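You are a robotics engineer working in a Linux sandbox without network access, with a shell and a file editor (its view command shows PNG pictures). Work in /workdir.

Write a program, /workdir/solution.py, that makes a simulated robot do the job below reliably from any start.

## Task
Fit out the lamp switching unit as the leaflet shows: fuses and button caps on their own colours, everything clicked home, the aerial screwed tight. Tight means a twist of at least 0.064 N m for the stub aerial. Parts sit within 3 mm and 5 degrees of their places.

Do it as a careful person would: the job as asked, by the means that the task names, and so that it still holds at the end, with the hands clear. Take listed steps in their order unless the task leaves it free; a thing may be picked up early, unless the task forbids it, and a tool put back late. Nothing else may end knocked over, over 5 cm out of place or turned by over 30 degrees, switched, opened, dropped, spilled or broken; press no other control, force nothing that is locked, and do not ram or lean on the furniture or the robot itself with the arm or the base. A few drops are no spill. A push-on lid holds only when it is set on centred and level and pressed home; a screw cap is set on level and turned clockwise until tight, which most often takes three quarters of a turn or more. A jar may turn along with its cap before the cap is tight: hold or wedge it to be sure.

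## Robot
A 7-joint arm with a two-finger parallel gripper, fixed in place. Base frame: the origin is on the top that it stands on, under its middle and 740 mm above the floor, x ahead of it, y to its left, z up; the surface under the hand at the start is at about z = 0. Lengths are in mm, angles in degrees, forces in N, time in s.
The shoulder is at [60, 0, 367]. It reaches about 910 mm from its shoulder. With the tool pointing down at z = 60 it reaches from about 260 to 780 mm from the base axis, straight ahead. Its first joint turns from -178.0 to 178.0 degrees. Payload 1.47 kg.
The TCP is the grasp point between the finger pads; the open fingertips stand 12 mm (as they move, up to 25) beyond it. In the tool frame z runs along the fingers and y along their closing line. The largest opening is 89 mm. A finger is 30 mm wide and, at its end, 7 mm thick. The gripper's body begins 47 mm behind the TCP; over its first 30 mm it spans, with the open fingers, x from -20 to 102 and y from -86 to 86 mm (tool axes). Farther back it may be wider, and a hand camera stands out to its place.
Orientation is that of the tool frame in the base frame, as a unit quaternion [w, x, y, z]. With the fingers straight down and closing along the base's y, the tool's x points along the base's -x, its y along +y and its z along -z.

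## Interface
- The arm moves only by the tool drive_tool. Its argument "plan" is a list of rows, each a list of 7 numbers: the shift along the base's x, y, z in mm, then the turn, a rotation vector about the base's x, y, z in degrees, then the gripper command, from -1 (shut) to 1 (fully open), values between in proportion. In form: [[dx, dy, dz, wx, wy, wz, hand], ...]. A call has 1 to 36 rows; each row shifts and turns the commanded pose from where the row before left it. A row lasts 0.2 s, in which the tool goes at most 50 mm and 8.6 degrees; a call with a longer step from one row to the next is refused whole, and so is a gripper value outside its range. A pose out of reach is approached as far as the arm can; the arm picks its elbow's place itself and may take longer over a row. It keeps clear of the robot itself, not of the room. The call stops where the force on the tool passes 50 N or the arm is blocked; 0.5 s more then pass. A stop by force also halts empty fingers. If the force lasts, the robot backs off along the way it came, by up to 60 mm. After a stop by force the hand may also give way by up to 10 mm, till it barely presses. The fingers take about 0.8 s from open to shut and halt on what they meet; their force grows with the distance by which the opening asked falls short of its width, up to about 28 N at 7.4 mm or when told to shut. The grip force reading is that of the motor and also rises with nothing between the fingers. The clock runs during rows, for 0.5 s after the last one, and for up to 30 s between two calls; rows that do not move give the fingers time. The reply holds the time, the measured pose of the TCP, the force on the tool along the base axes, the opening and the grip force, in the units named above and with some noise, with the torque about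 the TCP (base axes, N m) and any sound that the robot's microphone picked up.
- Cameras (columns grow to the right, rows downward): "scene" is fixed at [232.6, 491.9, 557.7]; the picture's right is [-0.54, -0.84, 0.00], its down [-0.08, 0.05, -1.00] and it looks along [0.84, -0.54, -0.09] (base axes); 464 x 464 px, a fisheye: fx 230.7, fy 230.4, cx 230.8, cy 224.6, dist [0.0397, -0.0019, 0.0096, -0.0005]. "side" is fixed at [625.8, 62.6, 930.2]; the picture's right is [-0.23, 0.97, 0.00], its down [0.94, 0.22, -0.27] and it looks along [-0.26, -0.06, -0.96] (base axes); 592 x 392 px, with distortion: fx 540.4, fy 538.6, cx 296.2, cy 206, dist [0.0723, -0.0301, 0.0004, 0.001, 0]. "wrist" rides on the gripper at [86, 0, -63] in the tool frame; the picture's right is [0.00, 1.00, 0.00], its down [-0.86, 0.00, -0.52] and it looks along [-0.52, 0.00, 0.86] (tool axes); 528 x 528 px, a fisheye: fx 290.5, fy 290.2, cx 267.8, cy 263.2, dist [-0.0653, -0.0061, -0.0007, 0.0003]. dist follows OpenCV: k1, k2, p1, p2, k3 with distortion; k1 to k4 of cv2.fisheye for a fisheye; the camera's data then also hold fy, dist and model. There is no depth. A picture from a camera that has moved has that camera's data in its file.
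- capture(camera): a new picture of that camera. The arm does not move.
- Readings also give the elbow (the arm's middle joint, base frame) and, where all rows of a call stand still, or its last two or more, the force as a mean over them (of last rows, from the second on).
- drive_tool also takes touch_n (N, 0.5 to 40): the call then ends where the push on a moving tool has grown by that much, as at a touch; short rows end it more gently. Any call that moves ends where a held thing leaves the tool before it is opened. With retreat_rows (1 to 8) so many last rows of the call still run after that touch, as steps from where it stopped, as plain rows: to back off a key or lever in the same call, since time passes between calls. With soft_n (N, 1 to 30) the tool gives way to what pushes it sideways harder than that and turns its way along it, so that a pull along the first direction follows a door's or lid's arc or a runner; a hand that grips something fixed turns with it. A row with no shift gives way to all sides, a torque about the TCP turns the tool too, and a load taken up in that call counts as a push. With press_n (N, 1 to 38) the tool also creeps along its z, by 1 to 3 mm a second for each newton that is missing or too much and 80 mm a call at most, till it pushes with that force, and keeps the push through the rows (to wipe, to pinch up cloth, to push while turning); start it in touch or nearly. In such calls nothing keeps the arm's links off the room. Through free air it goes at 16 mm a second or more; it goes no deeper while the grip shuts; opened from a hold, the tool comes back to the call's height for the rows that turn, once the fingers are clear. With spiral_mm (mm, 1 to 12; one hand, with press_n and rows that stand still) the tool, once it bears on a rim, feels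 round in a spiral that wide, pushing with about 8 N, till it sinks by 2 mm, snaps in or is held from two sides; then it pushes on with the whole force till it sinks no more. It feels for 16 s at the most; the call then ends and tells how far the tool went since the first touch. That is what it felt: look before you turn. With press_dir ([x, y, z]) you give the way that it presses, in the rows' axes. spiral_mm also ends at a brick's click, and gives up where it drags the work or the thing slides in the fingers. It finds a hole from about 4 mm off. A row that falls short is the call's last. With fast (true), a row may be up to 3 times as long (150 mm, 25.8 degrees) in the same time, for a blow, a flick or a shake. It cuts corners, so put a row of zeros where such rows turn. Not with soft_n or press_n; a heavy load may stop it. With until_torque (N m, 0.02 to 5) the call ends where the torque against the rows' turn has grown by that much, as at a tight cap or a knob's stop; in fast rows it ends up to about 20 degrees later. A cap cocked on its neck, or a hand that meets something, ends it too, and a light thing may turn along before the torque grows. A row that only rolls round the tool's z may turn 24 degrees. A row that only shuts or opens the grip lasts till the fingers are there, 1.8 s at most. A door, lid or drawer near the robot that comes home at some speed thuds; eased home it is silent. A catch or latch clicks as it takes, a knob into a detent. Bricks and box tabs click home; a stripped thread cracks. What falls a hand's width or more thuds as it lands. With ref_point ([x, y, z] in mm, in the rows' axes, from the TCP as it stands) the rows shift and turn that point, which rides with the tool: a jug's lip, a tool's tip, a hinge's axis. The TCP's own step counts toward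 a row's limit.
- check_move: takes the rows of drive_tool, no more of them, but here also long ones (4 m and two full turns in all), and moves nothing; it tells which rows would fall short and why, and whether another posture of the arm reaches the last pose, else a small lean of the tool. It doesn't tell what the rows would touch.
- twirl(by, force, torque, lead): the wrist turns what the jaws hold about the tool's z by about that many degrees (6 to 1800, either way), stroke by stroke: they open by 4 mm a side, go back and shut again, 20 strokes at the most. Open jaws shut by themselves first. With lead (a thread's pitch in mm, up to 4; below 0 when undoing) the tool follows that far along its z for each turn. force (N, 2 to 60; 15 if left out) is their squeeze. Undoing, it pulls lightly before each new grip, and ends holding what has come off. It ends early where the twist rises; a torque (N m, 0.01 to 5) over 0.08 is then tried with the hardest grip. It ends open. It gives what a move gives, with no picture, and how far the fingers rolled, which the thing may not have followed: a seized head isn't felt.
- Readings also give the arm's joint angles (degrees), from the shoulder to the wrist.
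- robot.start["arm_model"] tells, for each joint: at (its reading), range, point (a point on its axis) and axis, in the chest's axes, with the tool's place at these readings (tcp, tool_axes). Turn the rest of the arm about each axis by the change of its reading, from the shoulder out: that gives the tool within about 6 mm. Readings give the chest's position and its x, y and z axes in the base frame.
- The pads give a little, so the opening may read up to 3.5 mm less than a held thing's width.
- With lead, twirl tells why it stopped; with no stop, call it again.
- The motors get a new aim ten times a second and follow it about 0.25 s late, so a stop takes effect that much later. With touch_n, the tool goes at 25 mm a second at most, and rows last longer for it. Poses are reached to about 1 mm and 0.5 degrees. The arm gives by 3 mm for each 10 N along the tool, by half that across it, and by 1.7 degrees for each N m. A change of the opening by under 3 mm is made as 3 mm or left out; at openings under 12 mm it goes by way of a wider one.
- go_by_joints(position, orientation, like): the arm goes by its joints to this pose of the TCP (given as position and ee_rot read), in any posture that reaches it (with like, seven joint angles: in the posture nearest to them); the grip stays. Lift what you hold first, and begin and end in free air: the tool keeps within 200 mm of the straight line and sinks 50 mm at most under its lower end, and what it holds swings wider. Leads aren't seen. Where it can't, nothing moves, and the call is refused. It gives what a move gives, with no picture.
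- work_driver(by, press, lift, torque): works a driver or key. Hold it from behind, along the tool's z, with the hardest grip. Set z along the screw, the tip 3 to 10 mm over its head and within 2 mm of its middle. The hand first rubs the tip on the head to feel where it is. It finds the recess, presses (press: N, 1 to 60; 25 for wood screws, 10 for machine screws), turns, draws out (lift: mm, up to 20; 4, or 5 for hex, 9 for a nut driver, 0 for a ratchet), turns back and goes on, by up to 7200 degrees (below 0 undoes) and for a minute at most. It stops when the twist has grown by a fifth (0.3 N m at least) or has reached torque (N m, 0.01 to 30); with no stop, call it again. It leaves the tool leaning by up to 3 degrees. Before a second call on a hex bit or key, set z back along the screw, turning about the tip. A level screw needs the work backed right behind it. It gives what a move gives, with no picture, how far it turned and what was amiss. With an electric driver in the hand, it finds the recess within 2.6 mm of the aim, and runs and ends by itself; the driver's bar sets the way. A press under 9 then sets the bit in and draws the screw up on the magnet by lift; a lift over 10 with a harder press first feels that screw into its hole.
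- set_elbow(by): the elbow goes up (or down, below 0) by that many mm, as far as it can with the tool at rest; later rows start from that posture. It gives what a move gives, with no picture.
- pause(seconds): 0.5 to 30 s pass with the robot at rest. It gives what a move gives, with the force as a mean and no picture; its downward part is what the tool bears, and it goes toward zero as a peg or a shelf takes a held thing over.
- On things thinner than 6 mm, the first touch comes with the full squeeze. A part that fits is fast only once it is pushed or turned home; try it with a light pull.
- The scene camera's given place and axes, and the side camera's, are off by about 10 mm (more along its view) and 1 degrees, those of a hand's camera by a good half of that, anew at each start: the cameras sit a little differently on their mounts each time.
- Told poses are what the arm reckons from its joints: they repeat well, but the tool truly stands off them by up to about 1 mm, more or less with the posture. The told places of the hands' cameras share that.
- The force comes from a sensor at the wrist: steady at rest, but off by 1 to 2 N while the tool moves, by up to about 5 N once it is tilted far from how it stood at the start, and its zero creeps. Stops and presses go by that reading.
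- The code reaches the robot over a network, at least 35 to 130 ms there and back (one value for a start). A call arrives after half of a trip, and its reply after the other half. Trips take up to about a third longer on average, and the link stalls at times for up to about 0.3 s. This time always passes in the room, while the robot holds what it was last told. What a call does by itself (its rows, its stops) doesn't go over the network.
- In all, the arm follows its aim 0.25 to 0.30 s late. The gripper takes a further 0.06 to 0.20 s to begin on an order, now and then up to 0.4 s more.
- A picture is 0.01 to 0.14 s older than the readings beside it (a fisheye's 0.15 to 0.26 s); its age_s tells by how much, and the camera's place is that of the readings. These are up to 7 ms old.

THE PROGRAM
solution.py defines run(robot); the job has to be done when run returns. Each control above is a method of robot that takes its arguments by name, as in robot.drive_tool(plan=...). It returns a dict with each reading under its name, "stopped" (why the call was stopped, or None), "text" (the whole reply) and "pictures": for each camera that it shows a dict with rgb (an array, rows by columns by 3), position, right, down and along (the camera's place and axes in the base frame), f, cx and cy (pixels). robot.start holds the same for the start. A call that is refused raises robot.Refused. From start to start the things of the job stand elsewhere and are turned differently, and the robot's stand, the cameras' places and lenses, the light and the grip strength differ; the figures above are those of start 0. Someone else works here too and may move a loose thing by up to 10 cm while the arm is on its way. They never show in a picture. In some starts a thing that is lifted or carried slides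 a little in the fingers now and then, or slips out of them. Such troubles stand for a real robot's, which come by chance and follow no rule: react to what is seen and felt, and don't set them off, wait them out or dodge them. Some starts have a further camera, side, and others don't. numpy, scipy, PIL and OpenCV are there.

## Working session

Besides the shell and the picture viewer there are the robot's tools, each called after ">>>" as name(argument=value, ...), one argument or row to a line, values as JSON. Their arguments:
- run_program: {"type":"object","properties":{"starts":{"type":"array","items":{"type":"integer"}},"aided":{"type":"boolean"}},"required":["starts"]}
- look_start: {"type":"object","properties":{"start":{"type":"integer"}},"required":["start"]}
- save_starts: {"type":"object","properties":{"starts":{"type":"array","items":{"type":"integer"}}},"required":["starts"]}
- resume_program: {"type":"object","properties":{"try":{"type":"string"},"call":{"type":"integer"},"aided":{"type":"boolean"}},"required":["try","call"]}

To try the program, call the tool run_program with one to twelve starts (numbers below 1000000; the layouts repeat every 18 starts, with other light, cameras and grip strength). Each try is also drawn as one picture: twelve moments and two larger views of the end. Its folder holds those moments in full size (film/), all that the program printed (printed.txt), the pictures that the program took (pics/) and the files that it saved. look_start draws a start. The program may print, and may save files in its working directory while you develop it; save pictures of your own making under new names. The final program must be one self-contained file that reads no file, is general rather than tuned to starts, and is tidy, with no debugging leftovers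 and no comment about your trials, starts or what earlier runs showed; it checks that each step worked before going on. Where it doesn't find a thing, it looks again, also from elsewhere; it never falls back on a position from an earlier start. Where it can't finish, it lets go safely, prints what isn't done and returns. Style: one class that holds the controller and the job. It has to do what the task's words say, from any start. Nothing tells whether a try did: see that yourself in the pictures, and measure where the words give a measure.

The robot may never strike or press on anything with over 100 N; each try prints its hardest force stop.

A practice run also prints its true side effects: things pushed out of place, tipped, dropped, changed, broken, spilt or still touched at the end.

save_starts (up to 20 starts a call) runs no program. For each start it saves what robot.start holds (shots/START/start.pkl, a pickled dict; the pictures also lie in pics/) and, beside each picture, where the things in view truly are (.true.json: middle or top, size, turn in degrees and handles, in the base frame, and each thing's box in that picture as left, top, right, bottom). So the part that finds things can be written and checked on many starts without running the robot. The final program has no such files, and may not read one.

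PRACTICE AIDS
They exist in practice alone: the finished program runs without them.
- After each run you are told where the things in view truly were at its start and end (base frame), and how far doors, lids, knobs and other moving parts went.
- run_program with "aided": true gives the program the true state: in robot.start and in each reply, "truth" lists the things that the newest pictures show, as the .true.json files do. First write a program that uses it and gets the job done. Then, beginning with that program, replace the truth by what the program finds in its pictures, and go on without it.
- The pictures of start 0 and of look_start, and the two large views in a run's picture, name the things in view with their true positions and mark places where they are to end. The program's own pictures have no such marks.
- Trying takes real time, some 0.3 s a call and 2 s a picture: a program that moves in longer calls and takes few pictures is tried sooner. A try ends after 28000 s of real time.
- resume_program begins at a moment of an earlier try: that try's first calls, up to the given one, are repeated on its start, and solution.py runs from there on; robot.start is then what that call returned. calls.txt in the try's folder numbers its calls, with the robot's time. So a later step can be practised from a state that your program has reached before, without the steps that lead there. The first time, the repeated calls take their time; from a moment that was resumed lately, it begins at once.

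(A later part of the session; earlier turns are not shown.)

```bash
cd /workdir && sed -n 700,1050p src/f_job.py; cat src/dev_tail.py
```

```text
                       and all(free(body + share * shift).all() for share in (0.3, 0.6, 1))),
                      key=merit, reverse=True)

    def fetch(self, seat):
        """Pick up a part for a seat, after a last look at it from just above."""
        part = self.find(seat)
        way = self.begin(self.grips(part, seat))
        before, view = part.frame, self.photograph()
        self.polish(part, part.views * bool(self.props_of(part)) + [view])
        part.match = agreement([view], part)
        way.path = [part.frame @ inverse(before) @ tool for tool in way.path]
        seat.tried.append(way.path[-1])
        if not is_plain(part, 0.5):
            raise RuntimeError('it is not where it was')
        if self.leeway(way, self.obstacles(part)) < -0.5:
            raise RuntimeError('it lies too near something else')
        (self.pick if way.held else self.drag)(part, way)
        seat.doubted.clear()

    def pick(self, part, way):
        """Close the fingers on a part; where they go close to its support, they feel for that."""
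        above, tool = way.path[-2:]
        self.creep(way.path[0])
        self.creep(above)
        self.settle(above)
        height, error = lowest(tool, way.held.width) - underside(part), 0.0
        feeling = height < 3.2 and underside(part) < self.level_at(middle_of(part)) + 0.1
        if self.nudge(-(4 + (height + 4.5) * feeling) * Z, step=0.6, touch_n=4):
            error = lowest(self.tool, self.gap) - underside(part)
            if error > 2.2:
                raise RuntimeError('the fingers met something')
        self.settle(shifted(tool, (error - height * (height < 1.3)) * Z))
        self.set_hand(0)
        held = way.held
        by_corners = part.kind == 'fuse' and not held.chances
        if not -3 < self.gap - held.width < (7 if by_corners else 1.5):
            self.set_hand(way.gaps[0])
            raise RuntimeError('the fingers did not close on it')
        held.hold = settled(inverse(self.tool) @ shifted(part.frame, error * Z), held.axis, part)
        held.play = np.cross(Z, tool[:3, 1]) @ tool[:3, :3]
        self.held, self.loose = held, self.things_but(part)[1:]
        self.nudge(7 * Z, step=4)
        self.move(way.path[0], step=15)

    def drag(self, part, way):
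        """Draw a part that the fingers can't get round out into the open, by bearing on its top."""
        above, start, _, end = way.path[-4:]
        self.creep(above)
        self.settle(above)
        if not self.nudge(-7 * Z, step=0.6, touch_n=3) or (self.tool - start)[2, 3] > 2:
            raise RuntimeError('the fingers did not come down on it')
        self.nudge((end - start)[:3, 3], step=2, press_n=4, press_dir=[0, 0, -1])
        part.frame = shifted(part.frame, (self.tool - start)[:3, 3] * [1, 1, 0])
        self.hope_for(middle_of(part), 50, 20)
        self.nudge((way.path[0] - above)[:3, 3], step=15)

    def spots(self, seat):
        """Roomy places on the bench that are in easy reach and new to a seat's part."""
        def depth(mask):
            return 10 * cv2.distanceTransform(mask.astype(np.uint8), cv2.DIST_L2, 5)

        free = self.bare & (self.off_unit(self.CELLS) > 0) & (self.room(self.CELLS + 5 * Z) > 30)
        for thing in self.loose:
            free &= distance(thing.form, carry(inverse(thing.frame), self.CELLS)) > 5
        room = depth(free)
        merit = (np.minimum(room, 80) + np.minimum(depth(self.bench), 150) / 3
                 + np.minimum(self.room(self.CELLS + 100 * Z), 200) / 5
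                 - abs(length(self.CELLS - 60 * X) - 400) / 6
                 - length(self.CELLS - self.unit.frame[:3, 3]) / 12
                 - sum(25 * (length(self.CELLS - spot) < 70) for spot in seat.spots))
        for _ in range(4):
            spot = self.CELLS.reshape(-1, 3)[np.where(room > 25, merit, -np.inf).argmax()]
            room[length(self.CELLS - spot) < 90] = 0
            yield spot

    def ways_down(self, seat):
        """Ways to put down what is held; first those after which it is best fitted."""
        ways = []
        for spot in self.spots(seat):
            for way in self.feasible(layings(self.held, spot), self.obstacles()):
                onward = self.direct_grips(way.part, seat, 2)
                way.total += onward[0].total if onward else 30
                ways.append(way)
            if any(way.total < 9.5 for way in ways):
                break
        return sorted(ways, key=lambda way: way.total)

    def put_down(self, seat):
        way = self.begin(self.ways_down(seat))
        spot = middle_of(way.part) * [1, 1, 0]
        view = self.photograph()
        explain(view, [Record(form=HANDFUL, frame=self.tool)])
        if min(surround([view], spot, radius) for radius in (8, 20, 32)) < 0.8:
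            self.bare &= length(self.CELLS - spot) > 30
            raise RuntimeError('the place to put it down is taken')
        self.creep(way.path[-2])
        self.nudge(-12.5 * Z, step=1, touch_n=4)
        self.nudge(0.3 * max(0, self.force[2] - 1) * Z)
        self.let_go(way)
        way.part.match = way.part.support = 1.0
        seat.spots.append(spot)
        self.loose.append(way.part)

    def let_go(self, way):
        self.held = None
        self.set_hand(way.gaps[1])
        self.move(way.path[0], step=20)

    # ------------------------------------------------------------ fitting

    def bear_down(self, limit):
        """Push straight down in short steps, up to a load; yields the load after each step.

        The hand gives way where it is guided sideways. Under load the arm also strays sideways by
        itself, and is then brought back to its line.
        """
        line = self.tool[:3, 3].copy()
        for _ in range(40):
            felt = self.force - self.zero
            side, load = felt * [1, 1, 0], felt[2]
            if load > limit:
                return
            give = unit_length(side) * max(0, length(side) - 0.1 * max(load, 5))
            line += unit_length(give) * max(0, (self.tool[:3, 3] - line) @ unit_length(give))
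            back = (line - self.tool[:3, 3]) * [1, 1, 0]
            step = np.clip((limit - load) / 3, 0.5, 1.4 if load < 1 else 1)
            self.nudge(0.15 * give + 0.7 * back - step * Z)
            yield (self.force - self.zero)[2]

    def ease_off(self):
        """Give way until the hand bears on nothing."""
        for _ in range(8):
            felt = self.force - self.zero + 0.3 * Z
            if length(felt) < 1:
                break
            self.nudge(felt * [0.12, 0.12, 0.24])

    def true_hold(self, view, way):
        """Correct the hold, and a way, by where the part shows; tells whether it has kept still.

        A small shift is put down to the one direction that was not felt when it was picked up.
        """
        part, axes = view.load.pop(), view.camera[:3, :3]
        before, sight = part.frame, middle_of(part) - view.camera[:3, 3]
        support = refine([view], part, [self.unit], [0.5, 3, 0.01, 0.01, 0.01, 0.01], (8, 4, 2, 2),
                         axes)
        shift, play = (part.frame - before)[:3, 3] @ axes[:, 1], self.tool[:3, :3] @ self.held.play
        if support < 0.2 or abs(shift) > 2.5:
            return False
        shown = np.cross(play, sight) @ axes[:, 0] / (sight @ axes[:, 2])
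        slide = shift * shown / (shown ** 2 + 0.25)
        self.held.hold = shifted(self.held.hold, slide * self.held.play)
        way.path = [shifted(tool, -slide * play) for tool in way.path]
        return True

    def line_up(self, way, seat):
        """Take a view, and true a way to the unit as it shows there and in the way's last view."""
        planned, view = self.unit.frame, self.photograph()
        way.views = getattr(way, 'views', []) + [view]
        if not self.sees_unit(way.views[-2:], seat.place):
            raise RuntimeError('the unit is not where it was')
        way.path = [self.unit.frame @ inverse(planned) @ tool for tool in way.path]
        return view

    def install(self, seat):
        """Carry the held part to its seat and push it in as far as the grip allows."""
        self.held.chances -= 1
        way = self.begin(self.feasible(seatings(self.held, self.home_of(seat)), self.obstacles()))
        self.line_up(way, seat)
        self.creep(shifted(way.path[2], 8 * Z))
        if not self.true_hold(self.line_up(way, seat), way) and len(seat.spots) < 4:
            self.held.chances = 0
            raise RuntimeError('it has shifted in the fingers')
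        try:
            self.insert(seat, way)
        finally:
            if not self.held:
                seat.rise = 0.0  # a part that is lost here may have dropped into its socket
        self.let_go(way)
        self.gauge(seat)
        seat.fast &= seat.rise < 3

    def insert(self, seat, way):
        """Feel for the socket round the place where it was seen, and push the part down it."""
        fit, mouth = FITS[seat.kind], way.path[2]
        across = mouth[:3, 1]
        for ahead, aside in self.FEELING:
            gate = shifted(mouth, 3 * Z + ahead * np.cross(across, Z) + aside * across)
            self.creep(gate)
            self.settle(gate)
            self.zero = self.force
            if seat.kind == 'radio' and self.nudge(-6 * Z, step=0.6, touch_n=2):
                self.wriggle()
            entered = self.push_in(seat, way)
            self.ease_off()
            if entered:
                seat.rise = max(0.0, fit.mouth - fit.home - (mouth - self.tool)[2, 3])
                self.dress_unit()
                return
            self.nudge((gate - self.tool)[2, 3] * Z, step=2)
        self.held.chances = 0
        raise RuntimeError('it does not go into its socket')

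    def wriggle(self):
        """Circle out and back under a light push, so that a part on a rim finds its way in."""
        angles = np.linspace(0, 1260, 36)
        track = 2 * np.sin(np.pi * (angles / angles[-1]) ** 1.6)[:, None] * toward(angles[:, None])
        plan = [step.tolist() + [0, 0, 0, -1] for step in np.diff(track, axis=0)]
        self.heed(self.robot.drive_tool(plan=plan, press_n=4, press_dir=[0, 0, -1]))

    def push_in(self, seat, way):
        """Push the held part down; tells whether it is in its socket rather than on or beside it.

        A rim stops a part dead. Blades in their contacts drag more and more as they go in.
        """
        fit, bladed = FITS[seat.kind], seat.kind in BLADED
        deepest = fit.mouth - fit.home - way.short + (2 if way.short < 1 else 0.5)
        snaps, before, met, depth = self.snaps, 0.0, 0.0, 0.0
        for load in self.bear_down(fit.push):
            depth = (way.path[2] - self.tool)[2, 3]
            met, before = depth if before < 2.5 else met, load
            seat.fast = self.snaps > snaps and load > 13
            stopped = load > 9 and depth - met < 0.5 and (bladed or depth < 2)
            if self.snaps == snaps and (stopped or bladed and depth > 4.2 and load < 2.5):
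                return False
            if seat.fast or depth > deepest:
                break
        return self.snaps > snaps or depth > 2

    def come_down_on(self, seat, height, turns, gap):
        """Bring the upright hand over a part in its socket, its tips to end at a height on it."""
        home = self.home_of(seat)
        ways = downward_ways(carry(home, height * Z), bearing(home[:3, 0]) + np.array(turns), gap,
                             self.floor + 15 - home[2, 3] - height)
        way = self.begin(self.feasible(ways, [self.unit_without(seat)] + self.obstacles()[1:]))
        self.gauge(seat, self.line_up(way, seat))
        return way if self.is_near(way) else self.begin([way])

    def press(self, seat):
        """Press a part that stands in its socket home with the shut fingertips."""
        fit, snaps = FITS[seat.kind], self.snaps
        turns = (90, 270) if seat.kind == 'fuse' else (0, 90, 180, 270)
        way = self.come_down_on(seat, seat.form.corners[:, 2].max(), turns, 0)
        gate = shifted(way.path[-1], (fit.mouth - fit.home + 2) * Z)
        self.creep(gate)
        self.settle(gate)
        self.zero = self.force
        for _ in self.bear_down(24):
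            if (way.path[-1] - self.tool)[2, 3] > 3:
                break
        rise = (self.tool - way.path[-1])[2, 3]
        self.move(way.path[0], step=10)
        self.gauge(seat)
        seat.fast = abs(rise) < (2.8 if self.snaps > snaps else 1.8)
        seat.presses += 1
        if not seat.fast and seat.presses % 2 == 0:
            self.take_back(seat)
            raise RuntimeError('it does not go home')

    def take_back(self, seat):
        """Count the part in a seat as loose again, so that it is taken out and fitted anew."""
        self.loose.append(Record(kind=seat.kind, colour=seat.colour, form=seat.form, match=1.0,
                                 support=1.0, frame=shifted(self.home_of(seat), seat.rise * Z)))
        seat.rise = None
        self.dress_unit()

    def screw(self, seat):
        """Take the standing aerial from above and turn it until it is tight."""
        way = self.come_down_on(seat, 15.5, range(0, 360, 30), 26)
        self.creep(way.path[-1])
        self.settle(way.path[-1])
        for _ in range(6):
            reply = self.heed(self.robot.twirl(by=1600, force=40, torque=0.085, lead=0.75))
            seat.fast = 'torque' in (reply['stopped'] or '') and reply['fingers rolled'] < 10
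            if seat.fast:
                break
        self.opening = self.gap
        self.set_hand(way.gaps[0])
        self.nudge((way.path[0] - self.tool)[2, 3] * Z, step=20)
        self.gauge(seat)

    # ------------------------------------------------------------ the job

    def advance(self, seat):
        """Take the next step toward filling a seat."""
        if self.held:
            (self.install if self.held.chances else self.put_down)(seat)
        elif seat.rise is None:
            self.fetch(seat)
        else:
            (self.screw if seat.kind == 'aerial' else self.press)(seat)

    def fill(self, seat):
        """Work on a seat until its part is fast in it, or too much has gone wrong."""
        troubled = False
        for step in range(30):
            if seat.fast or self.clock > self.PATIENCE:
                break
            self.bold = step % 10 > 5
            try:
                if troubled:
                    self.take_bearings()
                self.advance(seat)
                troubled = False
            except self.troubles as trouble:
                print(f'{seat.colour} {seat.kind}: {trouble}')
                troubled = True
        self.empty_hand(seat)

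    def empty_hand(self, seat):
        """Put down whatever is still held: at a good spot, or else gently where the hand is."""
        with suppress(*self.troubles):
            if self.held:
                self.put_down(seat)
        if self.held:
            self.held, width = None, self.held.width
            self.nudge(-self.tool[2, 3] * Z, step=4, touch_n=4)
            self.set_hand(width + 10)
            self.hope_for(self.tool[:3, 3], 50, 40)

    def work(self):
        """Do the leaflet's steps in their order, as far as each one can be finished."""
        for _ in range(4):
            try:
                self.study()
                break
            except self.troubles as trouble:
                print(f'Looking again, as {trouble}')
        else:
            print('Not done: nothing is fitted, as the unit could not be made out')
            return
        for kind in FITS:
            step = [seat for seat in self.seats if seat.kind == kind]
            for seat in step * 2:
                self.fill(seat)
            if not all(seat.fast for seat in step):
                break
        self.floor += 70
        self.rise()
        for seat in self.seats:
            if not seat.fast:
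                print(f'Not done: the {seat.colour} {seat.kind} is not fitted')


def run(robot):
    Fitter(robot).work()


# ======================= development tail: logging only
import pickle, time, traceback, copy, resource
np.set_printoptions(precision=1, suppress=True, linewidth=200)
RESUME = None
STOP_AFTER = None
ONLY = None
CAP = 4200
VERBOSE = False
_print = print
def print(*a, **k):
    k.pop('flush', None)
    with open('log.txt', 'a') as f: _print(*a, file=f, **k)
    line = ' '.join(map(str, a))
    if line[:1].isalpha() or ' END ' in line: _print(line[:600] if 'Traceback' in line else line[:200])
class Counted:
    def __init__(s, r): s.r, s.n, s.start, s.Refused, s.truth, s.t = r, 0, r.start, r.Refused, [], 0; s.shots = []; s.hops = []; s.q = np.array(r.start['joint angles'])
    def __getattr__(s, name):
        def call(**k):
            try: o = getattr(s.r, name)(**k)
            except s.r.Refused as e:
                print(f'   #{s.n} REFUSED {name}', str(e)[:150], s.q, np.array(k.get('like', 0)), np.array(k.get('position', 0))); s.hops.append((s.q, k, None)); raise
            s.n += 1
            if name == 'go_by_joints':
                s.hops.append((s.q, k, o['joint angles'])); pickle.dump(s.hops, open('hops.pkl', 'wb'))
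            q0, s.q = s.q, np.array(o.get('joint angles', s.q))
            s.t = o.get('time_s', s.t)
            if name == 'capture': s.truth = o.get('truth') or []
            odd = [l for l in o['text'].splitlines() if l.startswith(('heard', 'out of', 'stopped', 'fingers rolled', 'strokes')) and 'as much as was asked' not in l]
            if odd: print(f'   #{s.n} {name}', ' | '.join(odd)[:260])
            if name == 'go_by_joints' and abs(np.array(o['joint angles']) - k['like']).max() > 30: print(f'   #{s.n} POSTURE', q0, np.array(k['like']), s.q)
            return o
        return call
def six(F): return np.r_[F[:3, 3], Rotation.from_matrix(F[:3, :3]).as_rotvec(degrees=True)]
def ang(T): return f'{T[:3,3].round()} h{bearing(np.cross(T[:3,1],-Z)):.0f} t{np.degrees(np.arctan2(T[2,0],-T[2,2])):.0f}'
def brief(p): return f'{p.colour[:3]}{p.kind[:3]}{middle_of(p).round(1)} up{p.frame[2,:3]} m{p.match:.2f} s{getattr(p,"support",0):.2f}'
_standing, _refine = standing_height, refine
class Dev(Fitter):
    def say(s, *a): print(f'#{s.robot.n} t{s.robot.t:.0f}/{time.time()-s.t0:.0f}', *a, flush=True)
    def near_truth(s, place, r=25):
        return [(t['name'], t['centre'], t.get('yaw'), t.get('tilt')) for t in s.robot.truth if length(np.array(t['centre']) - place) < r and 'unit' not in t['name']]
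    def photograph(s):
        try: return super().photograph()
        finally: s.note()
    def note(s):
        s.shots.append(dict(call=s.robot.n, tool=s.tool, gap=s.gap, truth=s.robot.truth, unit=s.unit and s.unit.frame, held=s.held and (s.held.kind, s.held.colour, s.held.hold),
                            rises=[x.rise for x in s.seats], mount=s.mount, balance=s.balance, leaflet=s.leaflet and s.leaflet.frame))
        pickle.dump(s.shots, open('shots.pkl', 'wb'))
    def survey(s):
        views = super().survey()
        s.say('survey', len(views), 'unit', six(s.unit.frame)[[0, 1, 5]], 'leaflet', six(s.leaflet.frame)[[0, 1, 5]])
        return views
    def study(s):
        if RESUME: return
        super().study()
        s.say('study', s.printed, 'mount', six(s.mount).round(2).tolist(), 'unit', six(s.unit.frame), 'leaflet', six(s.leaflet.frame)[[0, 1, 5]])
        print('     ', ' | '.join(brief(p) for p in s.loose))
    def fill(s, seat):
        if ONLY is None or any(seat is s.seats[i] for i in ONLY): super().fill(seat)
    def advance(s, seat):
        st = {k: v for k, v in s.__dict__.items() if k not in ('robot', 'shots', 'troubles')}
        st['loose'] = [Record(**{k: v for k, v in p.__dict__.items() if k != 'views'}) for p in s.loose]
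        if time.time() - s.t0 > CAP: raise SystemExit
        if s.save: pickle.dump(st, open(f'state_{s.robot.n}.pkl', 'wb'))
        try: super().advance(seat)
        except ValueError: print(traceback.format_exc()); raise
        if STOP_AFTER and STOP_AFTER(s, seat): raise SystemExit
    def search(s, turn):
        super().search(turn); s.say('search', f'pic{len(s.shots)}', ang(s.tool))
    def take_stock(s, views, wanted=None):
        f = super().take_stock(views, wanted)
        if len(views) == 1: print(f'      pic{len(s.shots)} stock:', ' | '.join(brief(p) for p in f))
        return f
    def find(s, seat):
        p = super().find(seat); s.say('FOUND', brief(p), 'propped' * bool(s.props_of(p)), s.near_truth(middle_of(p))); return p
    def pick(s, part, way):
        s.say(f'pick pic{len(s.shots)}', brief(part), 'direct' if way.held.chances else 'CARRY', f'tot{way.total:.1f}', ang(way.path[-1]), f'gap{way.gaps[0]:.0f} q', s.joints.round())
        planned = way.held.hold
        s.trace = []; s.aim = way.path[-1]
        try: super().pick(part, way)
        finally:
            if not s.held or VERBOSE: print('      trace', ' '.join(s.trace))
            s.trace = None
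        print('      gap', s.gap, 'hold-planned', six(s.held.hold @ inverse(planned))[3:], s.held.hold[:3, 3] - planned[:3, 3])
    def drag(s, part, way):
        s.say(f'DRAG pic{len(s.shots)}', brief(part), way.path[-1][:3, 2], (way.path[-1] - way.path[-3])[:3, 3], f'tot{way.total:.1f} q', s.joints.round())
        s.trace = []; s.aim = way.path[-3]
        try: super().drag(part, way)
        finally: print('      trace', ' '.join(s.trace)); s.trace = None
    trace = None
    def nudge(s, *a, **k):
        try: return super().nudge(*a, **k)
        finally:
            if s.trace is not None and length((s.tool - s.aim)[:3, 3]) < 9: s.trace.append(f'{(s.tool - s.aim)[:3, 3]}g{s.gap:.1f}F{s.force.round()}'.replace('  ', ' ').replace('[ ', '['))
    def put_down(s, seat):
        super().put_down(seat); s.say('put down', brief(s.loose[-1]))
    def sees_unit(s, view, about=BOARD * Z):
        a = s.unit.frame; ok = super().sees_unit(view, about)
        print(f'      pic{len(s.shots)} unit', ok, f'sup{s.last_support[0]:.2f} agree{agreement(view[-1:], s.unit):.2f}', carry(inverse(a) @ s.unit.frame, about) - about, f'{six(inverse(a) @ s.unit.frame)[5]:.2f}')
        return ok
    def follow_unit(s):
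        r = super().follow_unit(); s.say('follow unit', r, six(s.unit.frame)[[0, 1, 5]]); return r
    def true_hold(s, view, way):
        part = view.load[0]; a = part.frame; m0 = middle_of(s.in_hand()[0]); r = super().true_hold(view, way)
        tr = s.near_truth(middle_of(part), 14); m1 = middle_of(s.in_hand()[0])
        print(f'      inhand sup{s.last_support[0]:.2f} shift', (part.frame - a)[:3, 3] @ view.camera[:3, :2], r, 'mid', m0, 'moved', m1 - m0, tr)
        return r
    def bear_down(s, limit):
        tr = []; z0 = s.tool[:3, 3]
        try:
            for load in super().bear_down(limit):
                tr.append(f'{z0[2]-s.tool[2,3]:.1f}:{load:.1f}'); yield load
        finally:
            ax = s.unit.frame[:3, :3]; print('      push', ' '.join(tr), 'side', ((s.tool[:3, 3] - z0) @ ax)[:2], 'F', ((s.force - s.zero) @ ax)[:2])
    def insert(s, seat, way):
        s.say('insert', seat.colour, seat.kind, ang(way.path[2]), 'lean', (inverse(s.unit.frame) @ way.path[2])[:2, 2], 'short', way.short, 'q', s.joints.round())
        super().insert(seat, way)
        print('      in: tool-mouth', ((s.tool - way.path[2])[:3, 3] @ s.unit.frame[:3, :3]), 'unit z', round(s.unit.frame[2, 3], 1), 'fast', seat.fast)
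    def press(s, seat):
        s.say('PRESS', seat.colour, seat.kind); super().press(seat)
    def gauge(s, seat, view=None):
        try: super().gauge(seat, view)
        finally: s.say(f'gauge pic{len(s.shots)}', seat.colour, seat.kind, 'rise', seat.rise and round(seat.rise, 1), 'fast', seat.fast, s.scores, s.near_truth(s.home_of(seat)[:3, 3] + 15 * Z, 22))
def refine(*a, **k):
    r = _refine(*a, **k); Dev.last_support[0] = r; return r
_showing = showing
def showing(view, part, others):
    r = _showing(view, part, others); Dev.scores.append(f'{Dev.last_support[0]:.2f}*{r:.2f}'); return r
def standing_height(*a):
    Dev.scores.clear(); return _standing(*a)
Dev.last_support, Dev.scores = [0], []
def run(robot):
    r = Counted(robot)
    if RESUME:
        f = Dev.__new__(Dev); f.__dict__.update(pickle.load(open(RESUME, 'rb'))); f.robot = r; r.n = int(RESUME.split('_')[-1][:-4]); f.heed(robot.start)
        f.troubles = RuntimeError, ValueError, robot.Refused
    else: f = Dev(r)
    f.t0, f.shots, f.save = time.time(), [], True
    if RESUME:
        f.save = False
    try: f.work()
    except SystemExit: pass
    except Exception: print(traceback.format_exc())
    f.say('END', [(x.kind[0], x.rise and round(x.rise, 1)) for x in f.seats], 'MB', resource.getrusage(resource.RUSAGE_SELF).ru_maxrss // 1000, 'cpu', round(time.process_time()))
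```

>>> run_program(
  starts=[126,127,128,129,134,136,137,138,140,141],
)

```text
start 126: the program ran to its end; ended at 3926 s after 2394 calls; force stops 0; side effects: none; picture: runs/040_start126/film.png
truly, at the start (base frame, mm): lamp switching unit middle [313.0, -137.0, 11.0], turned 47.0 degrees; relay middle [238.0, -35.0, 11.0], turned -134.0 degrees; relay middle [305.0, 128.0, 11.0], turned 78.0 degrees; relay middle [560.0, -147.0, 11.0], turned -13.0 degrees; purple fuse middle [510.0, -110.0, 3.0], turned -44.0 degrees; red fuse middle [564.0, -232.0, 3.0], turned 79.0 degrees; yellow fuse middle [504.0, -33.0, 3.0], turned 89.0 degrees; blue button cap middle [384.0, 75.0, 7.0], turned 19.0 degrees; white button cap middle [220.0, 73.0, 7.0], turned -3.0 degrees; orange button cap middle [248.0, 200.0, 7.0], turned -37.0 degrees; radio board middle [665.0, -148.0, 6.0], turned -42.0 degrees; stub aerial middle [502.0, -254.0, 6.0], turned -106.0 degrees; leaflet middle [649.0, 115.0, 133.0], turned -57.0 degrees
truly, at the end (base frame, mm): lamp switching unit middle [313.0, -137.0, 11.0], turned 47.0 degrees; relay middle [238.0, -35.0, 11.0], turned -134.0 degrees; relay middle [305.0, 128.0, 11.0], turned 78.0 degrees; relay middle [560.0, -147.0, 11.0], turned -13.0 degrees; purple fuse middle [264.0, -203.0, 18.0], turned -134.0 degrees; red fuse middle [303.0, -161.0, 17.0], turned -132.0 degrees; yellow fuse middle [465.0, 9.0, 3.0], turned 90.0 degrees; blue button cap middle [384.0, 75.0, 7.0], turned 19.0 degrees; white button cap middle [220.0, 73.0, 7.0], turned -3.0 degrees; orange button cap middle [248.0, 200.0, 7.0], turned -37.0 degrees; radio board middle [665.0, -148.0, 6.0], turned -42.0 degrees;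 stub aerial middle [502.0, -254.0, 6.0], turned -106.0 degrees; leaflet middle [649.0, 115.0, 133.0], turned -57.0 degrees
truly, parts that move: bench meter range knob turns from 0 (shut) to 180 (open) degrees: 0 at the start, 0 to 0 on the way, 0 at the end
e: it is not where it was
purple fuse: it is not where it was
purple fuse: it is not where it was
purple fuse: it is not where it was
red fuse: it is not where it was
red fuse: it is not where it was
red fuse: it is not where it was
red fuse: it is not where it was
red fuse: the leaflet has been moved
red fuse: it is not to be found
red fuse: it is not where it was
red fuse: it is not where it was
red fuse: it is not where it was
red fuse: it does not go into its socket
red fuse: it is not where it was
red fuse: it is not where it was
red fuse: it is not where it was
yellow fuse: it is not where it was
yellow fuse: it is not where it was
yellow fuse: it is not to be found
yellow fuse: it is not where it was
yellow fuse: it is not where it was
yellow fuse: it is not to be found
yellow fuse: it is not where it was
yellow fuse: it is not to be found
yellow fuse: it is not to be found
yellow fuse: it is not where it was
yellow fuse: it is not where it was
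yellow fuse: it is not where it was
yellow fuse: it is not where it was
yellow fuse: it is not where it was
yellow fuse: it is not where it was
yellow fuse: it is not to be found
yellow fuse: it is not where it was
yellow fuse: it is not where it was
yellow fuse: it is not to be found
yellow fuse: it is not where it was
yellow fuse: it is not where it was
yellow fuse: it is not to be found
yellow fuse: it is not to be found
yellow fuse: it is not to be found
yellow fuse: it is not to be found
yellow fuse: it is not where it was
yellow fuse: it is not where it was
yellow fuse: it is not to be found
yellow fuse: it is not where it was
yellow fuse: it is not to be found
yellow fuse: it is not where it was
yellow fuse: it is not where it was
yellow fuse: it is not where it was
yellow fuse: it is not where it was
yellow fuse: it is not to be found
yellow fuse: it is not where it was
yellow fuse: it is not where it was
yellow fuse: it is not where it was
yellow fuse: it is not where it was
yellow fuse: it is not where it was
yellow fuse: it is not to be found
yellow fuse: it is not where it was
yellow fuse: it is not to be found
yellow fuse: it is not where it was
yellow fuse: it is not to be found
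yellow fuse: it is not where it was
yellow fuse: it is not where it was
yellow fuse: it is not where it was
yellow fuse: it is not to be found
#2394 t3926/4309 END [('f', 0.4), ('f', 0.1), ('f', None), ('c', None), ('c', None), ('c', None), ('r', None), ('r', None), ('r', None), ('r', None), ('a', None)] MB 1431 cpu 678

start 127: the program ran to its end; ended at 1325 s after 832 calls; force stops 0; side effects: none; picture: runs/040_start127/film.png
truly, at the start (base frame, mm): lamp switching unit middle [550.0, 65.0, 11.0], turned 0.0 degrees; relay middle [344.0, 25.0, 11.0], turned -98.0 degrees; relay middle [346.0, 93.0, 11.0], turned 166.0 degrees; relay middle [260.0, -65.0, 11.0], turned -159.0 degrees; purple fuse middle [771.0, -35.0, 3.0], turned -155.0 degrees; red fuse middle [570.0, 171.0, 3.0], turned -91.0 degrees; yellow fuse middle [783.0, -223.0, 3.0], turned -170.0 degrees; blue button cap middle [515.0, -82.0, 7.0], turned -30.0 degrees; white button cap middle [690.0, -46.0, 7.0], turned 143.0 degrees; orange button cap middle [425.0, -140.0, 7.0], turned 115.0 degrees; radio board middle [748.0, 165.0, 6.0], turned 5.0 degrees; stub aerial middle [847.0, 147.0, 6.0], turned -172.0 degrees
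truly, at the end (base frame, mm): lamp switching unit middle [550.0, 66.0, 11.0], turned 0.0 degrees; relay middle [468.0, 98.0, 26.0], turned 0.0 degrees; relay middle [526.0, 98.0, 26.0], turned 0.0 degrees; relay middle [584.0, 98.0, 26.0], turned 180.0 degrees; purple fuse middle [468.0, 57.0, 18.0], turned 180.0 degrees; red fuse middle [526.0, 57.0, 18.0], turned -180.0 degrees; yellow fuse middle [584.0, 57.0, 18.0], turned 179.0 degrees; blue button cap middle [468.0, 21.0, 21.0], turned -29.0 degrees; white button cap middle [526.0, 21.0, 21.0], turned 137.0 degrees; orange button cap middle [584.0, 21.0, 21.0], turned 133.0 degrees; radio board middle [638.0, 41.0, 14.0], turned 0.0 degrees; stub aerial middle [638.0, 111.0, 41.0], turned -59.0 degrees; leaflet middle [539.0, 339.0, 133.0], turned -10.0 degrees
truly, parts that move: bench meter range knob turns from 0 (shut) to 180 (open) degrees: 0 at the start, 0 to 0 on the way, 0 at the end
#830 t1325/1687 END [('f', 0.4), ('f', -0.0), ('f', -0.2), ('c', -0.2), ('c', -0.0), ('c', -0.2), ('r', 0.8), ('r', -0.7), ('r', -0.8), ('r', 0.3), ('a', 1.6)] MB 513 cpu 89

start 128: the program ran to its end; ended at 1223 s after 740 calls; force stops 0; side effects: none; picture: runs/040_start128/film.png
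truly, at the start (base frame, mm): lamp switching unit middle [352.0, -267.0, 11.0], turned -130.0 degrees; relay middle [354.0, 97.0, 11.0], turned -40.0 degrees; relay middle [274.0, -98.0, 11.0], turned -170.0 degrees; relay middle [219.0, -4.0, 11.0], turned 35.0 degrees; purple fuse middle [510.0, -366.0, 3.0], turned 26.0 degrees; red fuse middle [484.0, -306.0, 3.0], turned 18.0 degrees; yellow fuse middle [696.0, -337.0, 3.0], turned 80.0 degrees; blue button cap middle [160.0, -145.0, 7.0], turned 170.0 degrees; white button cap middle [295.0, 18.0, 7.0], turned 59.0 degrees; orange button cap middle [343.0, -19.0, 7.0], turned -120.0 degrees; radio board middle [515.0, -482.0, 6.0], turned -84.0 degrees; stub aerial middle [572.0, -304.0, 6.0], turned 152.0 degrees; leaflet middle [619.0, -53.0, 133.0], turned -56.0 degrees
truly, at the end (base frame, mm): lamp switching unit middle [352.0, -267.0, 11.0], turned -131.0 degrees; relay middle [392.0, -269.0, 26.0], turned -131.0 degrees; relay middle [354.0, -314.0, 26.0], turned -131.0 degrees; relay middle [430.0, -225.0, 26.0], turned -131.0 degrees; purple fuse middle [398.0, -199.0, 18.0], turned -130.0 degrees; red fuse middle [361.0, -243.0, 18.0], turned -131.0 degrees; yellow fuse middle [323.0, -287.0, 18.0], turned -130.0 degrees; blue button cap middle [371.0, -175.0, 21.0], turned -175.0 degrees; white button cap middle [333.0, -219.0, 21.0], turned 19.0 degrees; orange button cap middle [296.0, -263.0, 21.0], turned -160.0 degrees; radio board middle [276.0, -317.0, 14.0], turned -131.0 degrees; stub aerial middle [329.0, -363.0, 41.0], turned -60.0 degrees; leaflet middle [619.0, -53.0, 133.0], turned -56.0 degrees
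truly, parts that move: bench meter range knob turns from 0 (shut) to 180 (open) degrees: 0 at the start, 0 to 0 on the way, 0 at the end
blue relay: the fingers did not close on it
#740 t1223/1449 END [('f', 0.1), ('f', 0.0), ('f', 0.5), ('c', -0.0), ('c', -0.1), ('c', -0.0), ('r', 1.0), ('r', 0.5), ('r', 1.0), ('r', 0.3), ('a', 2.8)] MB 522 cpu 76

start 129: the program ran to its end; ended at 4010 s after 2505 calls; force stops 0; side effects: none; picture: runs/040_start129/film.png
truly, at the start (base frame, mm): lamp switching unit middle [437.0, -227.0, 11.0], turned -48.0 degrees; relay middle [117.0, -167.0, 11.0], turned -58.0 degrees; relay middle [214.0, -14.0, 11.0], turned -133.0 degrees; relay middle [213.0, -180.0, 11.0], turned -15.0 degrees; purple fuse middle [707.0, -506.0, 3.0], turned 104.0 degrees; red fuse middle [648.0, -331.0, 3.0], turned -62.0 degrees; yellow fuse middle [475.0, -453.0, 3.0], turned 58.0 degrees; blue button cap middle [337.0, 57.0, 7.0], turned 153.0 degrees; white button cap middle [282.0, -261.0, 7.0], turned 69.0 degrees; orange button cap middle [280.0, -44.0, 7.0], turned -72.0 degrees; radio board middle [487.0, -587.0, 6.0], turned 5.0 degrees; stub aerial middle [607.0, -359.0, 6.0], turned -32.0 degrees
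truly, at the end (base frame, mm): lamp switching unit middle [437.0, -227.0, 11.0], turned -48.0 degrees; relay middle [117.0, -167.0, 11.0], turned -58.0 degrees; relay middle [214.0, -14.0, 11.0], turned -133.0 degrees; relay middle [213.0, -180.0, 11.0], turned -15.0 degrees; purple fuse middle [376.0, -172.0, 18.0], turned 132.0 degrees; red fuse middle [415.0, -215.0, 17.0], turned 131.0 degrees; yellow fuse middle [475.0, -453.0, 3.0], turned 58.0 degrees; blue button cap middle [337.0, 57.0, 7.0], turned 153.0 degrees; white button cap middle [282.0, -261.0, 7.0], turned 69.0 degrees; orange button cap middle [280.0, -44.0, 7.0], turned -72.0 degrees; radio board middle [487.0, -587.0, 6.0], turned 5.0 degrees; stub aerial middle [607.0, -359.0, 6.0], turned -32.0 degrees; leaflet middle [653.0, -112.0, 133.0], turned -43.0 degrees
truly, parts that move: bench meter range knob turns from 0 (shut) to 180 (open) degrees: 0 at the start, 0 to 0 on the way, 0 at the end
yellow fuse: it is not to be found
yellow fuse: it is not to be found
yellow fuse: it is not to be found
yellow fuse: it is not to be found
yellow fuse: it is not to be found
yellow fuse: it is not to be found
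yellow fuse: it is not to be found
yellow fuse: it is not to be found
yellow fuse: it is not to be found
yellow fuse: it is not to be found
yellow fuse: it is not to be found
yellow fuse: it is not to be found
yellow fuse: it is not to be found
yellow fuse: it is not to be found
yellow fuse: it is not to be found
yellow fuse: it is not to be found
yellow fuse: it is not to be found
yellow fuse: it is not to be found
yellow fuse: it is not to be found
yellow fuse: it is not to be found
yellow fuse: it is not to be found
yellow fuse: it is not to be found
yellow fuse: it is not to be found
yellow fuse: it is not to be found
yellow fuse: it is not to be found
yellow fuse: it is not to be found
yellow fuse: it is not to be found
yellow fuse: it is not to be found
yellow fuse: it is not to be found
yellow fuse: it is not to be found
yellow fuse: it is not to be found
yellow fuse: it is not to be found
yellow fuse: it is not to be found
yellow fuse: it is not to be found
yellow fuse: it is not to be found
yellow fuse: it is not to be found
yellow fuse: it is not to be found
yellow fuse: it is not to be found
yellow fuse: it is not to be found
yellow fuse: it is not to be found
yellow fuse: it is not to be found
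yellow fuse: it is not to be found
yellow fuse: it is not to be found
yellow fuse: it is not to be found
yellow fuse: it is not to be found
#2505 t4010/4250 END [('f', 0.3), ('f', -0.0), ('f', None), ('c', None), ('c', None), ('c', None), ('r', None), ('r', None), ('r', None), ('r', None), ('a', None)] MB 989 cpu 587

start 134: the program ran to its end; ended at 1531 s after 878 calls; force stops 0; side effects: none; picture: runs/040_start134/film.png
truly, at the start (base frame, mm): lamp switching unit middle [428.0, -272.0, 11.0], turned -46.0 degrees; relay middle [256.0, -63.0, 11.0], turned -68.0 degrees; relay middle [239.0, 2.0, 11.0], turned -1.0 degrees; relay middle [274.0, -137.0, 11.0], turned 138.0 degrees; purple fuse middle [490.0, -471.0, 3.0], turned -90.0 degrees; red fuse middle [527.0, -209.0, 3.0], turned -180.0 degrees; yellow fuse middle [520.0, -650.0, 3.0], turned 173.0 degrees; blue button cap middle [330.0, -72.0, 7.0], turned 56.0 degrees; white button cap middle [177.0, -216.0, 7.0], turned 68.0 degrees; orange button cap middle [220.0, -162.0, 7.0], turned 29.0 degrees; radio board middle [542.0, -529.0, 6.0], turned -136.0 degrees; stub aerial middle [682.0, -369.0, 6.0], turned 117.0 degrees
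truly, at the end (base frame, mm): lamp switching unit middle [355.0, -328.0, 11.0], turned -56.0 degrees; relay middle [400.0, -339.0, 26.0], turned 124.0 degrees; relay middle [335.0, -242.0, 26.0], turned 124.0 degrees; relay middle [368.0, -290.0, 26.0], turned 123.0 degrees; purple fuse middle [301.0, -265.0, 18.0], turned 123.0 degrees; red fuse middle [334.0, -313.0, 18.0], turned 124.0 degrees; yellow fuse middle [366.0, -362.0, 18.0], turned 123.0 degrees; blue button cap middle [272.0, -285.0, 21.0], turned 31.0 degrees; white button cap middle [304.0, -333.0, 21.0], turned 69.0 degrees; orange button cap middle [336.0, -382.0, 21.0], turned 18.0 degrees; radio board middle [383.0, -415.0, 14.0], turned -56.0 degrees; stub aerial middle [441.0, -376.0, 41.0], turned -56.0 degrees; leaflet middle [643.0, -126.0, 133.0], turned -48.0 degrees
truly, parts that move: bench meter range knob turns from 0 (shut) to 180 (open) degrees: 0 at the start, 0 to 0 on the way, 0 at the end
purple fuse: the unit is not where it was
blue relay: it has shifted in the fingers
blue relay: it has shifted in the fingers
#878 t1531/1958 END [('f', 0.4), ('f', 0.4), ('f', 0.2), ('c', 0.2), ('c', -0.0), ('c', -0.3), ('r', -0.9), ('r', -0.6), ('r', -0.6), ('r', -0.1), ('a', 1.0)] MB 533 cpu 110

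start 136: the program ran to its end; ended at 1267 s after 767 calls; force stops 0; side effects: none; picture: runs/040_start136/film.png
truly, at the start (base frame, mm): lamp switching unit middle [470.0, -166.0, 11.0], turned -45.0 degrees; relay middle [217.0, 100.0, 11.0], turned -27.0 degrees; relay middle [390.0, 51.0, 11.0], turned -151.0 degrees; relay middle [314.0, 75.0, 11.0], turned 139.0 degrees; purple fuse middle [493.0, -340.0, 3.0], turned -137.0 degrees; red fuse middle [643.0, -177.0, 3.0], turned 64.0 degrees; yellow fuse middle [734.0, -269.0, 3.0], turned 20.0 degrees; blue button cap middle [332.0, -47.0, 7.0], turned 41.0 degrees; white button cap middle [267.0, -66.0, 7.0], turned 127.0 degrees; orange button cap middle [304.0, -153.0, 7.0], turned -125.0 degrees; radio board middle [555.0, -470.0, 6.0], turned 89.0 degrees; stub aerial middle [654.0, -272.0, 6.0], turned -157.0 degrees; leaflet middle [673.0, -3.0, 133.0], turned -48.0 degrees
truly, at the end (base frame, mm): lamp switching unit middle [471.0, -165.0, 11.0], turned -45.0 degrees; relay middle [517.0, -167.0, 26.0], turned 135.0 degrees; relay middle [435.0, -85.0, 26.0], turned 135.0 degrees; relay middle [476.0, -126.0, 26.0], turned 135.0 degrees; purple fuse middle [406.0, -114.0, 18.0], turned 135.0 degrees; red fuse middle [447.0, -155.0, 18.0], turned 133.0 degrees; yellow fuse middle [488.0, -196.0, 18.0], turned 135.0 degrees; blue button cap middle [381.0, -139.0, 21.0], turned 44.0 degrees; white button cap middle [422.0, -180.0, 21.0], turned 118.0 degrees; orange button cap middle [463.0, -221.0, 21.0], turned -110.0 degrees; radio board middle [515.0, -245.0, 14.0], turned -45.0 degrees; stub aerial middle [565.0, -196.0, 41.0], turned -58.0 degrees; leaflet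 middle [673.0, -3.0, 133.0], turned -48.0 degrees
truly, parts that move: bench meter range knob turns from 0 (shut) to 180 (open) degrees: 0 at the start, 0 to 0 on the way, 0 at the end
blue relay: it is not where it was
blue relay: it is not where it was
#766 t1267/1545 END [('f', 0.5), ('f', 0.3), ('f', 0.2), ('c', 0.3), ('c', -0.1), ('c', -0.1), ('r', 0.4), ('r', 0.2), ('r', -1.0), ('r', 0.1), ('a', 1.0)] MB 446 cpu 87

start 137: the program ran to its end; ended at 1517 s after 920 calls; force stops 0; side effects: none; picture: runs/040_start137/film.png
truly, at the start (base frame, mm): lamp switching unit middle [371.0, -153.0, 11.0], turned 46.0 degrees; relay middle [294.0, -47.0, 11.0], turned -58.0 degrees; relay middle [316.0, 14.0, 11.0], turned 29.0 degrees; relay middle [526.0, -46.0, 11.0], turned 77.0 degrees; purple fuse middle [600.0, -255.0, 3.0], turned 169.0 degrees; red fuse middle [762.0, -192.0, 3.0], turned -52.0 degrees; yellow fuse middle [491.0, -225.0, 3.0], turned -55.0 degrees; blue button cap middle [598.0, -120.0, 7.0], turned 40.0 degrees; white button cap middle [569.0, -158.0, 7.0], turned -89.0 degrees; orange button cap middle [305.0, 179.0, 7.0], turned 93.0 degrees; radio board middle [556.0, -431.0, 6.0], turned 23.0 degrees; stub aerial middle [518.0, -301.0, 6.0], turned -80.0 degrees; leaflet middle [600.0, 109.0, 133.0], turned -44.0 degrees
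truly, at the end (base frame, mm): lamp switching unit middle [371.0, -153.0, 11.0], turned 46.0 degrees; relay middle [291.0, -190.0, 26.0], turned -134.0 degrees; relay middle [331.0, -148.0, 26.0], turned -134.0 degrees; relay middle [371.0, -106.0, 26.0], turned 46.0 degrees; purple fuse middle [320.0, -218.0, 18.0], turned -134.0 degrees; red fuse middle [360.0, -176.0, 18.0], turned -134.0 degrees; yellow fuse middle [401.0, -135.0, 18.0], turned -134.0 degrees; blue button cap middle [346.0, -243.0, 21.0], turned 19.0 degrees; white button cap middle [386.0, -201.0, 21.0], turned -122.0 degrees; orange button cap middle [427.0, -159.0, 21.0], turned 64.0 degrees; radio board middle [449.0, -107.0, 14.0], turned 46.0 degrees; stub aerial middle [399.0, -58.0, 41.0], turned -52.0 degrees; leaflet middle [600.0, 109.0, 133.0], turned -44.0 degrees
white cap: it has shifted in the fingers
blue relay: it slipped out of the fingers
red radio: it slipped out of the fingers
brass aerial: it slipped out of the fingers
#919 t1516/1950 END [('f', 0.2), ('f', 0.4), ('f', 0.4), ('c', -0.0), ('c', 0.1), ('c', 0.1), ('r', -0.2), ('r', -0.5), ('r', -0.2), ('r', 0.7), ('a', 2.0)] MB 512 cpu 115

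start 138: the program ran to its end; ended at 1442 s after 849 calls; force stops 0; side effects: none; picture: runs/040_start138/film.png
truly, at the start (base frame, mm): lamp switching unit middle [354.0, -257.0, 11.0], turned -47.0 degrees; relay middle [218.0, -37.0, 11.0], turned 18.0 degrees; relay middle [161.0, -256.0, 11.0], turned 73.0 degrees; relay middle [296.0, -57.0, 11.0], turned -101.0 degrees; purple fuse middle [506.0, -498.0, 3.0], turned 110.0 degrees; red fuse middle [253.0, -327.0, 3.0], turned 7.0 degrees; yellow fuse middle [459.0, -560.0, 3.0], turned 49.0 degrees; blue button cap middle [446.0, -427.0, 7.0], turned 46.0 degrees; white button cap middle [252.0, 0.0, 7.0], turned -6.0 degrees; orange button cap middle [78.0, -336.0, 7.0], turned 124.0 degrees; radio board middle [187.0, -357.0, 6.0], turned -57.0 degrees; stub aerial middle [365.0, -551.0, 6.0], turned 53.0 degrees
truly, at the end (base frame, mm): lamp switching unit middle [354.0, -257.0, 11.0], turned -47.0 degrees; relay middle [400.0, -260.0, 26.0], turned 133.0 degrees; relay middle [361.0, -218.0, 26.0], turned 133.0 degrees; relay middle [321.0, -175.0, 26.0], turned 133.0 degrees; purple fuse middle [291.0, -203.0, 18.0], turned 132.0 degrees; red fuse middle [331.0, -246.0, 18.0], turned 133.0 degrees; yellow fuse middle [370.0, -288.0, 18.0], turned 133.0 degrees; blue button cap middle [265.0, -228.0, 21.0], turned 38.0 degrees; white button cap middle [304.0, -270.0, 21.0], turned -91.0 degrees; orange button cap middle [344.0, -313.0, 21.0], turned 146.0 degrees; radio board middle [395.0, -338.0, 14.0], turned -47.0 degrees; stub aerial middle [447.0, -291.0, 41.0], turned -43.0 degrees; leaflet middle [544.0, -103.0, 133.0], turned -48.0 degrees
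truly, parts that move: bench meter range knob turns from 0 (shut) to 180 (open) degrees: 0 at the start, 0 to 0 on the way, 0 at the end
yellow fuse: the fingers did not close on it
orange cap: it has shifted in the fingers
#848 t1442/1824 END [('f', 0.8), ('f', 0.3), ('f', 0.4), ('c', 0.1), ('c', -0.2), ('c', -0.3), ('r', -0.3), ('r', -1.1), ('r', -1.2), ('r', 0.2), ('a', 1.6)] MB 527 cpu 118

start 140: the program ran to its end; ended at 1243 s after 723 calls; force stops 0; side effects: none; picture: runs/040_start140/film.png
truly, at the start (base frame, mm): lamp switching unit middle [391.0, 194.0, 11.0], turned -137.0 degrees; relay middle [678.0, 324.0, 11.0], turned -116.0 degrees; relay middle [333.0, 437.0, 11.0], turned -83.0 degrees; relay middle [589.0, 257.0, 11.0], turned 95.0 degrees; purple fuse middle [202.0, 214.0, 3.0], turned 140.0 degrees; red fuse middle [153.0, 0.0, 3.0], turned -159.0 degrees; yellow fuse middle [364.0, -134.0, 3.0], turned -38.0 degrees; blue button cap middle [575.0, 355.0, 7.0], turned 50.0 degrees; white button cap middle [369.0, 377.0, 7.0], turned 43.0 degrees; orange button cap middle [664.0, 442.0, 7.0], turned 149.0 degrees; radio board middle [293.0, -25.0, 6.0], turned -51.0 degrees; stub aerial middle [397.0, 16.0, 6.0], turned 59.0 degrees; leaflet middle [600.0, -1.0, 133.0], turned -126.0 degrees
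truly, at the end (base frame, mm): lamp switching unit middle [392.0, 193.0, 11.0], turned -137.0 degrees; relay middle [431.0, 186.0, 26.0], turned -137.0 degrees; relay middle [473.0, 226.0, 26.0], turned 43.0 degrees; relay middle [389.0, 147.0, 26.0], turned -137.0 degrees; purple fuse middle [445.0, 256.0, 18.0], turned 42.0 degrees; red fuse middle [403.0, 216.0, 18.0], turned 44.0 degrees; yellow fuse middle [361.0, 177.0, 18.0], turned 43.0 degrees; blue button cap middle [421.0, 282.0, 21.0], turned 51.0 degrees; white button cap middle [378.0, 243.0, 21.0], turned 39.0 degrees; orange button cap middle [336.0, 203.0, 21.0], turned 147.0 degrees; radio board middle [310.0, 151.0, 14.0], turned -137.0 degrees; stub aerial middle [358.0, 100.0, 41.0], turned -21.0 degrees; leaflet middle [600.0, -1.0, 133.0], turned -126.0 degrees
truly, parts that move: bench meter range knob turns from 0 (shut) to 180 (open) degrees: 0 at the start, 0 to 0 on the way, 0 at the end; solder station heat knob turns from 0 (shut) to 270 (open) degrees: 0 at the start, 0 to 0 on the way, 0 at the end
brass aerial: it lies too near something else
#723 t1243/1453 END [('f', 0.3), ('f', 0.4), ('f', 0.3), ('c', -0.0), ('c', -0.1), ('c', 0.6), ('r', -0.4), ('r', 0.4), ('r', 0.7), ('r', 0.1), ('a', 2.0)] MB 531 cpu 78

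start 141: the program ran to its end; ended at 1237 s after 764 calls; force stops 1, the hardest at 50 N; side effects: none; picture: runs/040_start141/film.png
truly, at the start (base frame, mm): lamp switching unit middle [402.0, -197.0, 11.0], turned 104.0 degrees; relay middle [196.0, 106.0, 11.0], turned 57.0 degrees; relay middle [377.0, 167.0, 11.0], turned -98.0 degrees; relay middle [358.0, 33.0, 11.0], turned -140.0 degrees; purple fuse middle [596.0, -378.0, 3.0], turned -179.0 degrees; red fuse middle [575.0, -480.0, 3.0], turned 90.0 degrees; yellow fuse middle [646.0, -514.0, 3.0], turned 146.0 degrees; blue button cap middle [288.0, 66.0, 7.0], turned -130.0 degrees; white button cap middle [188.0, 30.0, 7.0], turned -103.0 degrees; orange button cap middle [264.0, 100.0, 7.0], turned -93.0 degrees; radio board middle [464.0, -462.0, 6.0], turned -11.0 degrees; stub aerial middle [671.0, -254.0, 6.0], turned -146.0 degrees
truly, at the end (base frame, mm): lamp switching unit middle [402.0, -197.0, 11.0], turned 104.0 degrees; relay middle [363.0, -171.0, 26.0], turned -76.0 degrees; relay middle [390.0, -284.0, 26.0], turned -77.0 degrees; relay middle [377.0, -228.0, 26.0], turned -76.0 degrees; purple fuse middle [430.0, -274.0, 18.0], turned -77.0 degrees; red fuse middle [416.0, -218.0, 18.0], turned -76.0 degrees; yellow fuse middle [403.0, -162.0, 18.0], turned -77.0 degrees; blue button cap middle [465.0, -266.0, 21.0], turned -160.0 degrees; white button cap middle [451.0, -210.0, 21.0], turned -108.0 degrees; orange button cap middle [438.0, -153.0, 21.0], turned -141.0 degrees; radio board middle [406.0, -105.0, 14.0], turned 104.0 degrees; stub aerial middle [338.0, -122.0, 41.0], turned 20.0 degrees; leaflet middle [672.0, 18.0, 133.0],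 turned -54.0 degrees
truly, parts that move: bench meter range knob turns from 0 (shut) to 180 (open) degrees: 0 at the start, 0 to 0 on the way, 0 at the end
white cap: the fingers did not close on it
white cap: the fingers did not close on it
blue relay: the unit is not where it was
#763 t1237/1501 END [('f', 0.4), ('f', 0.3), ('f', 0.1), ('c', 0.1), ('c', -0.3), ('c', -0.1), ('r', -0.2), ('r', -0.1), ('r', -0.0), ('r', 0.2), ('a', 1.1)] MB 527 cpu 92
```

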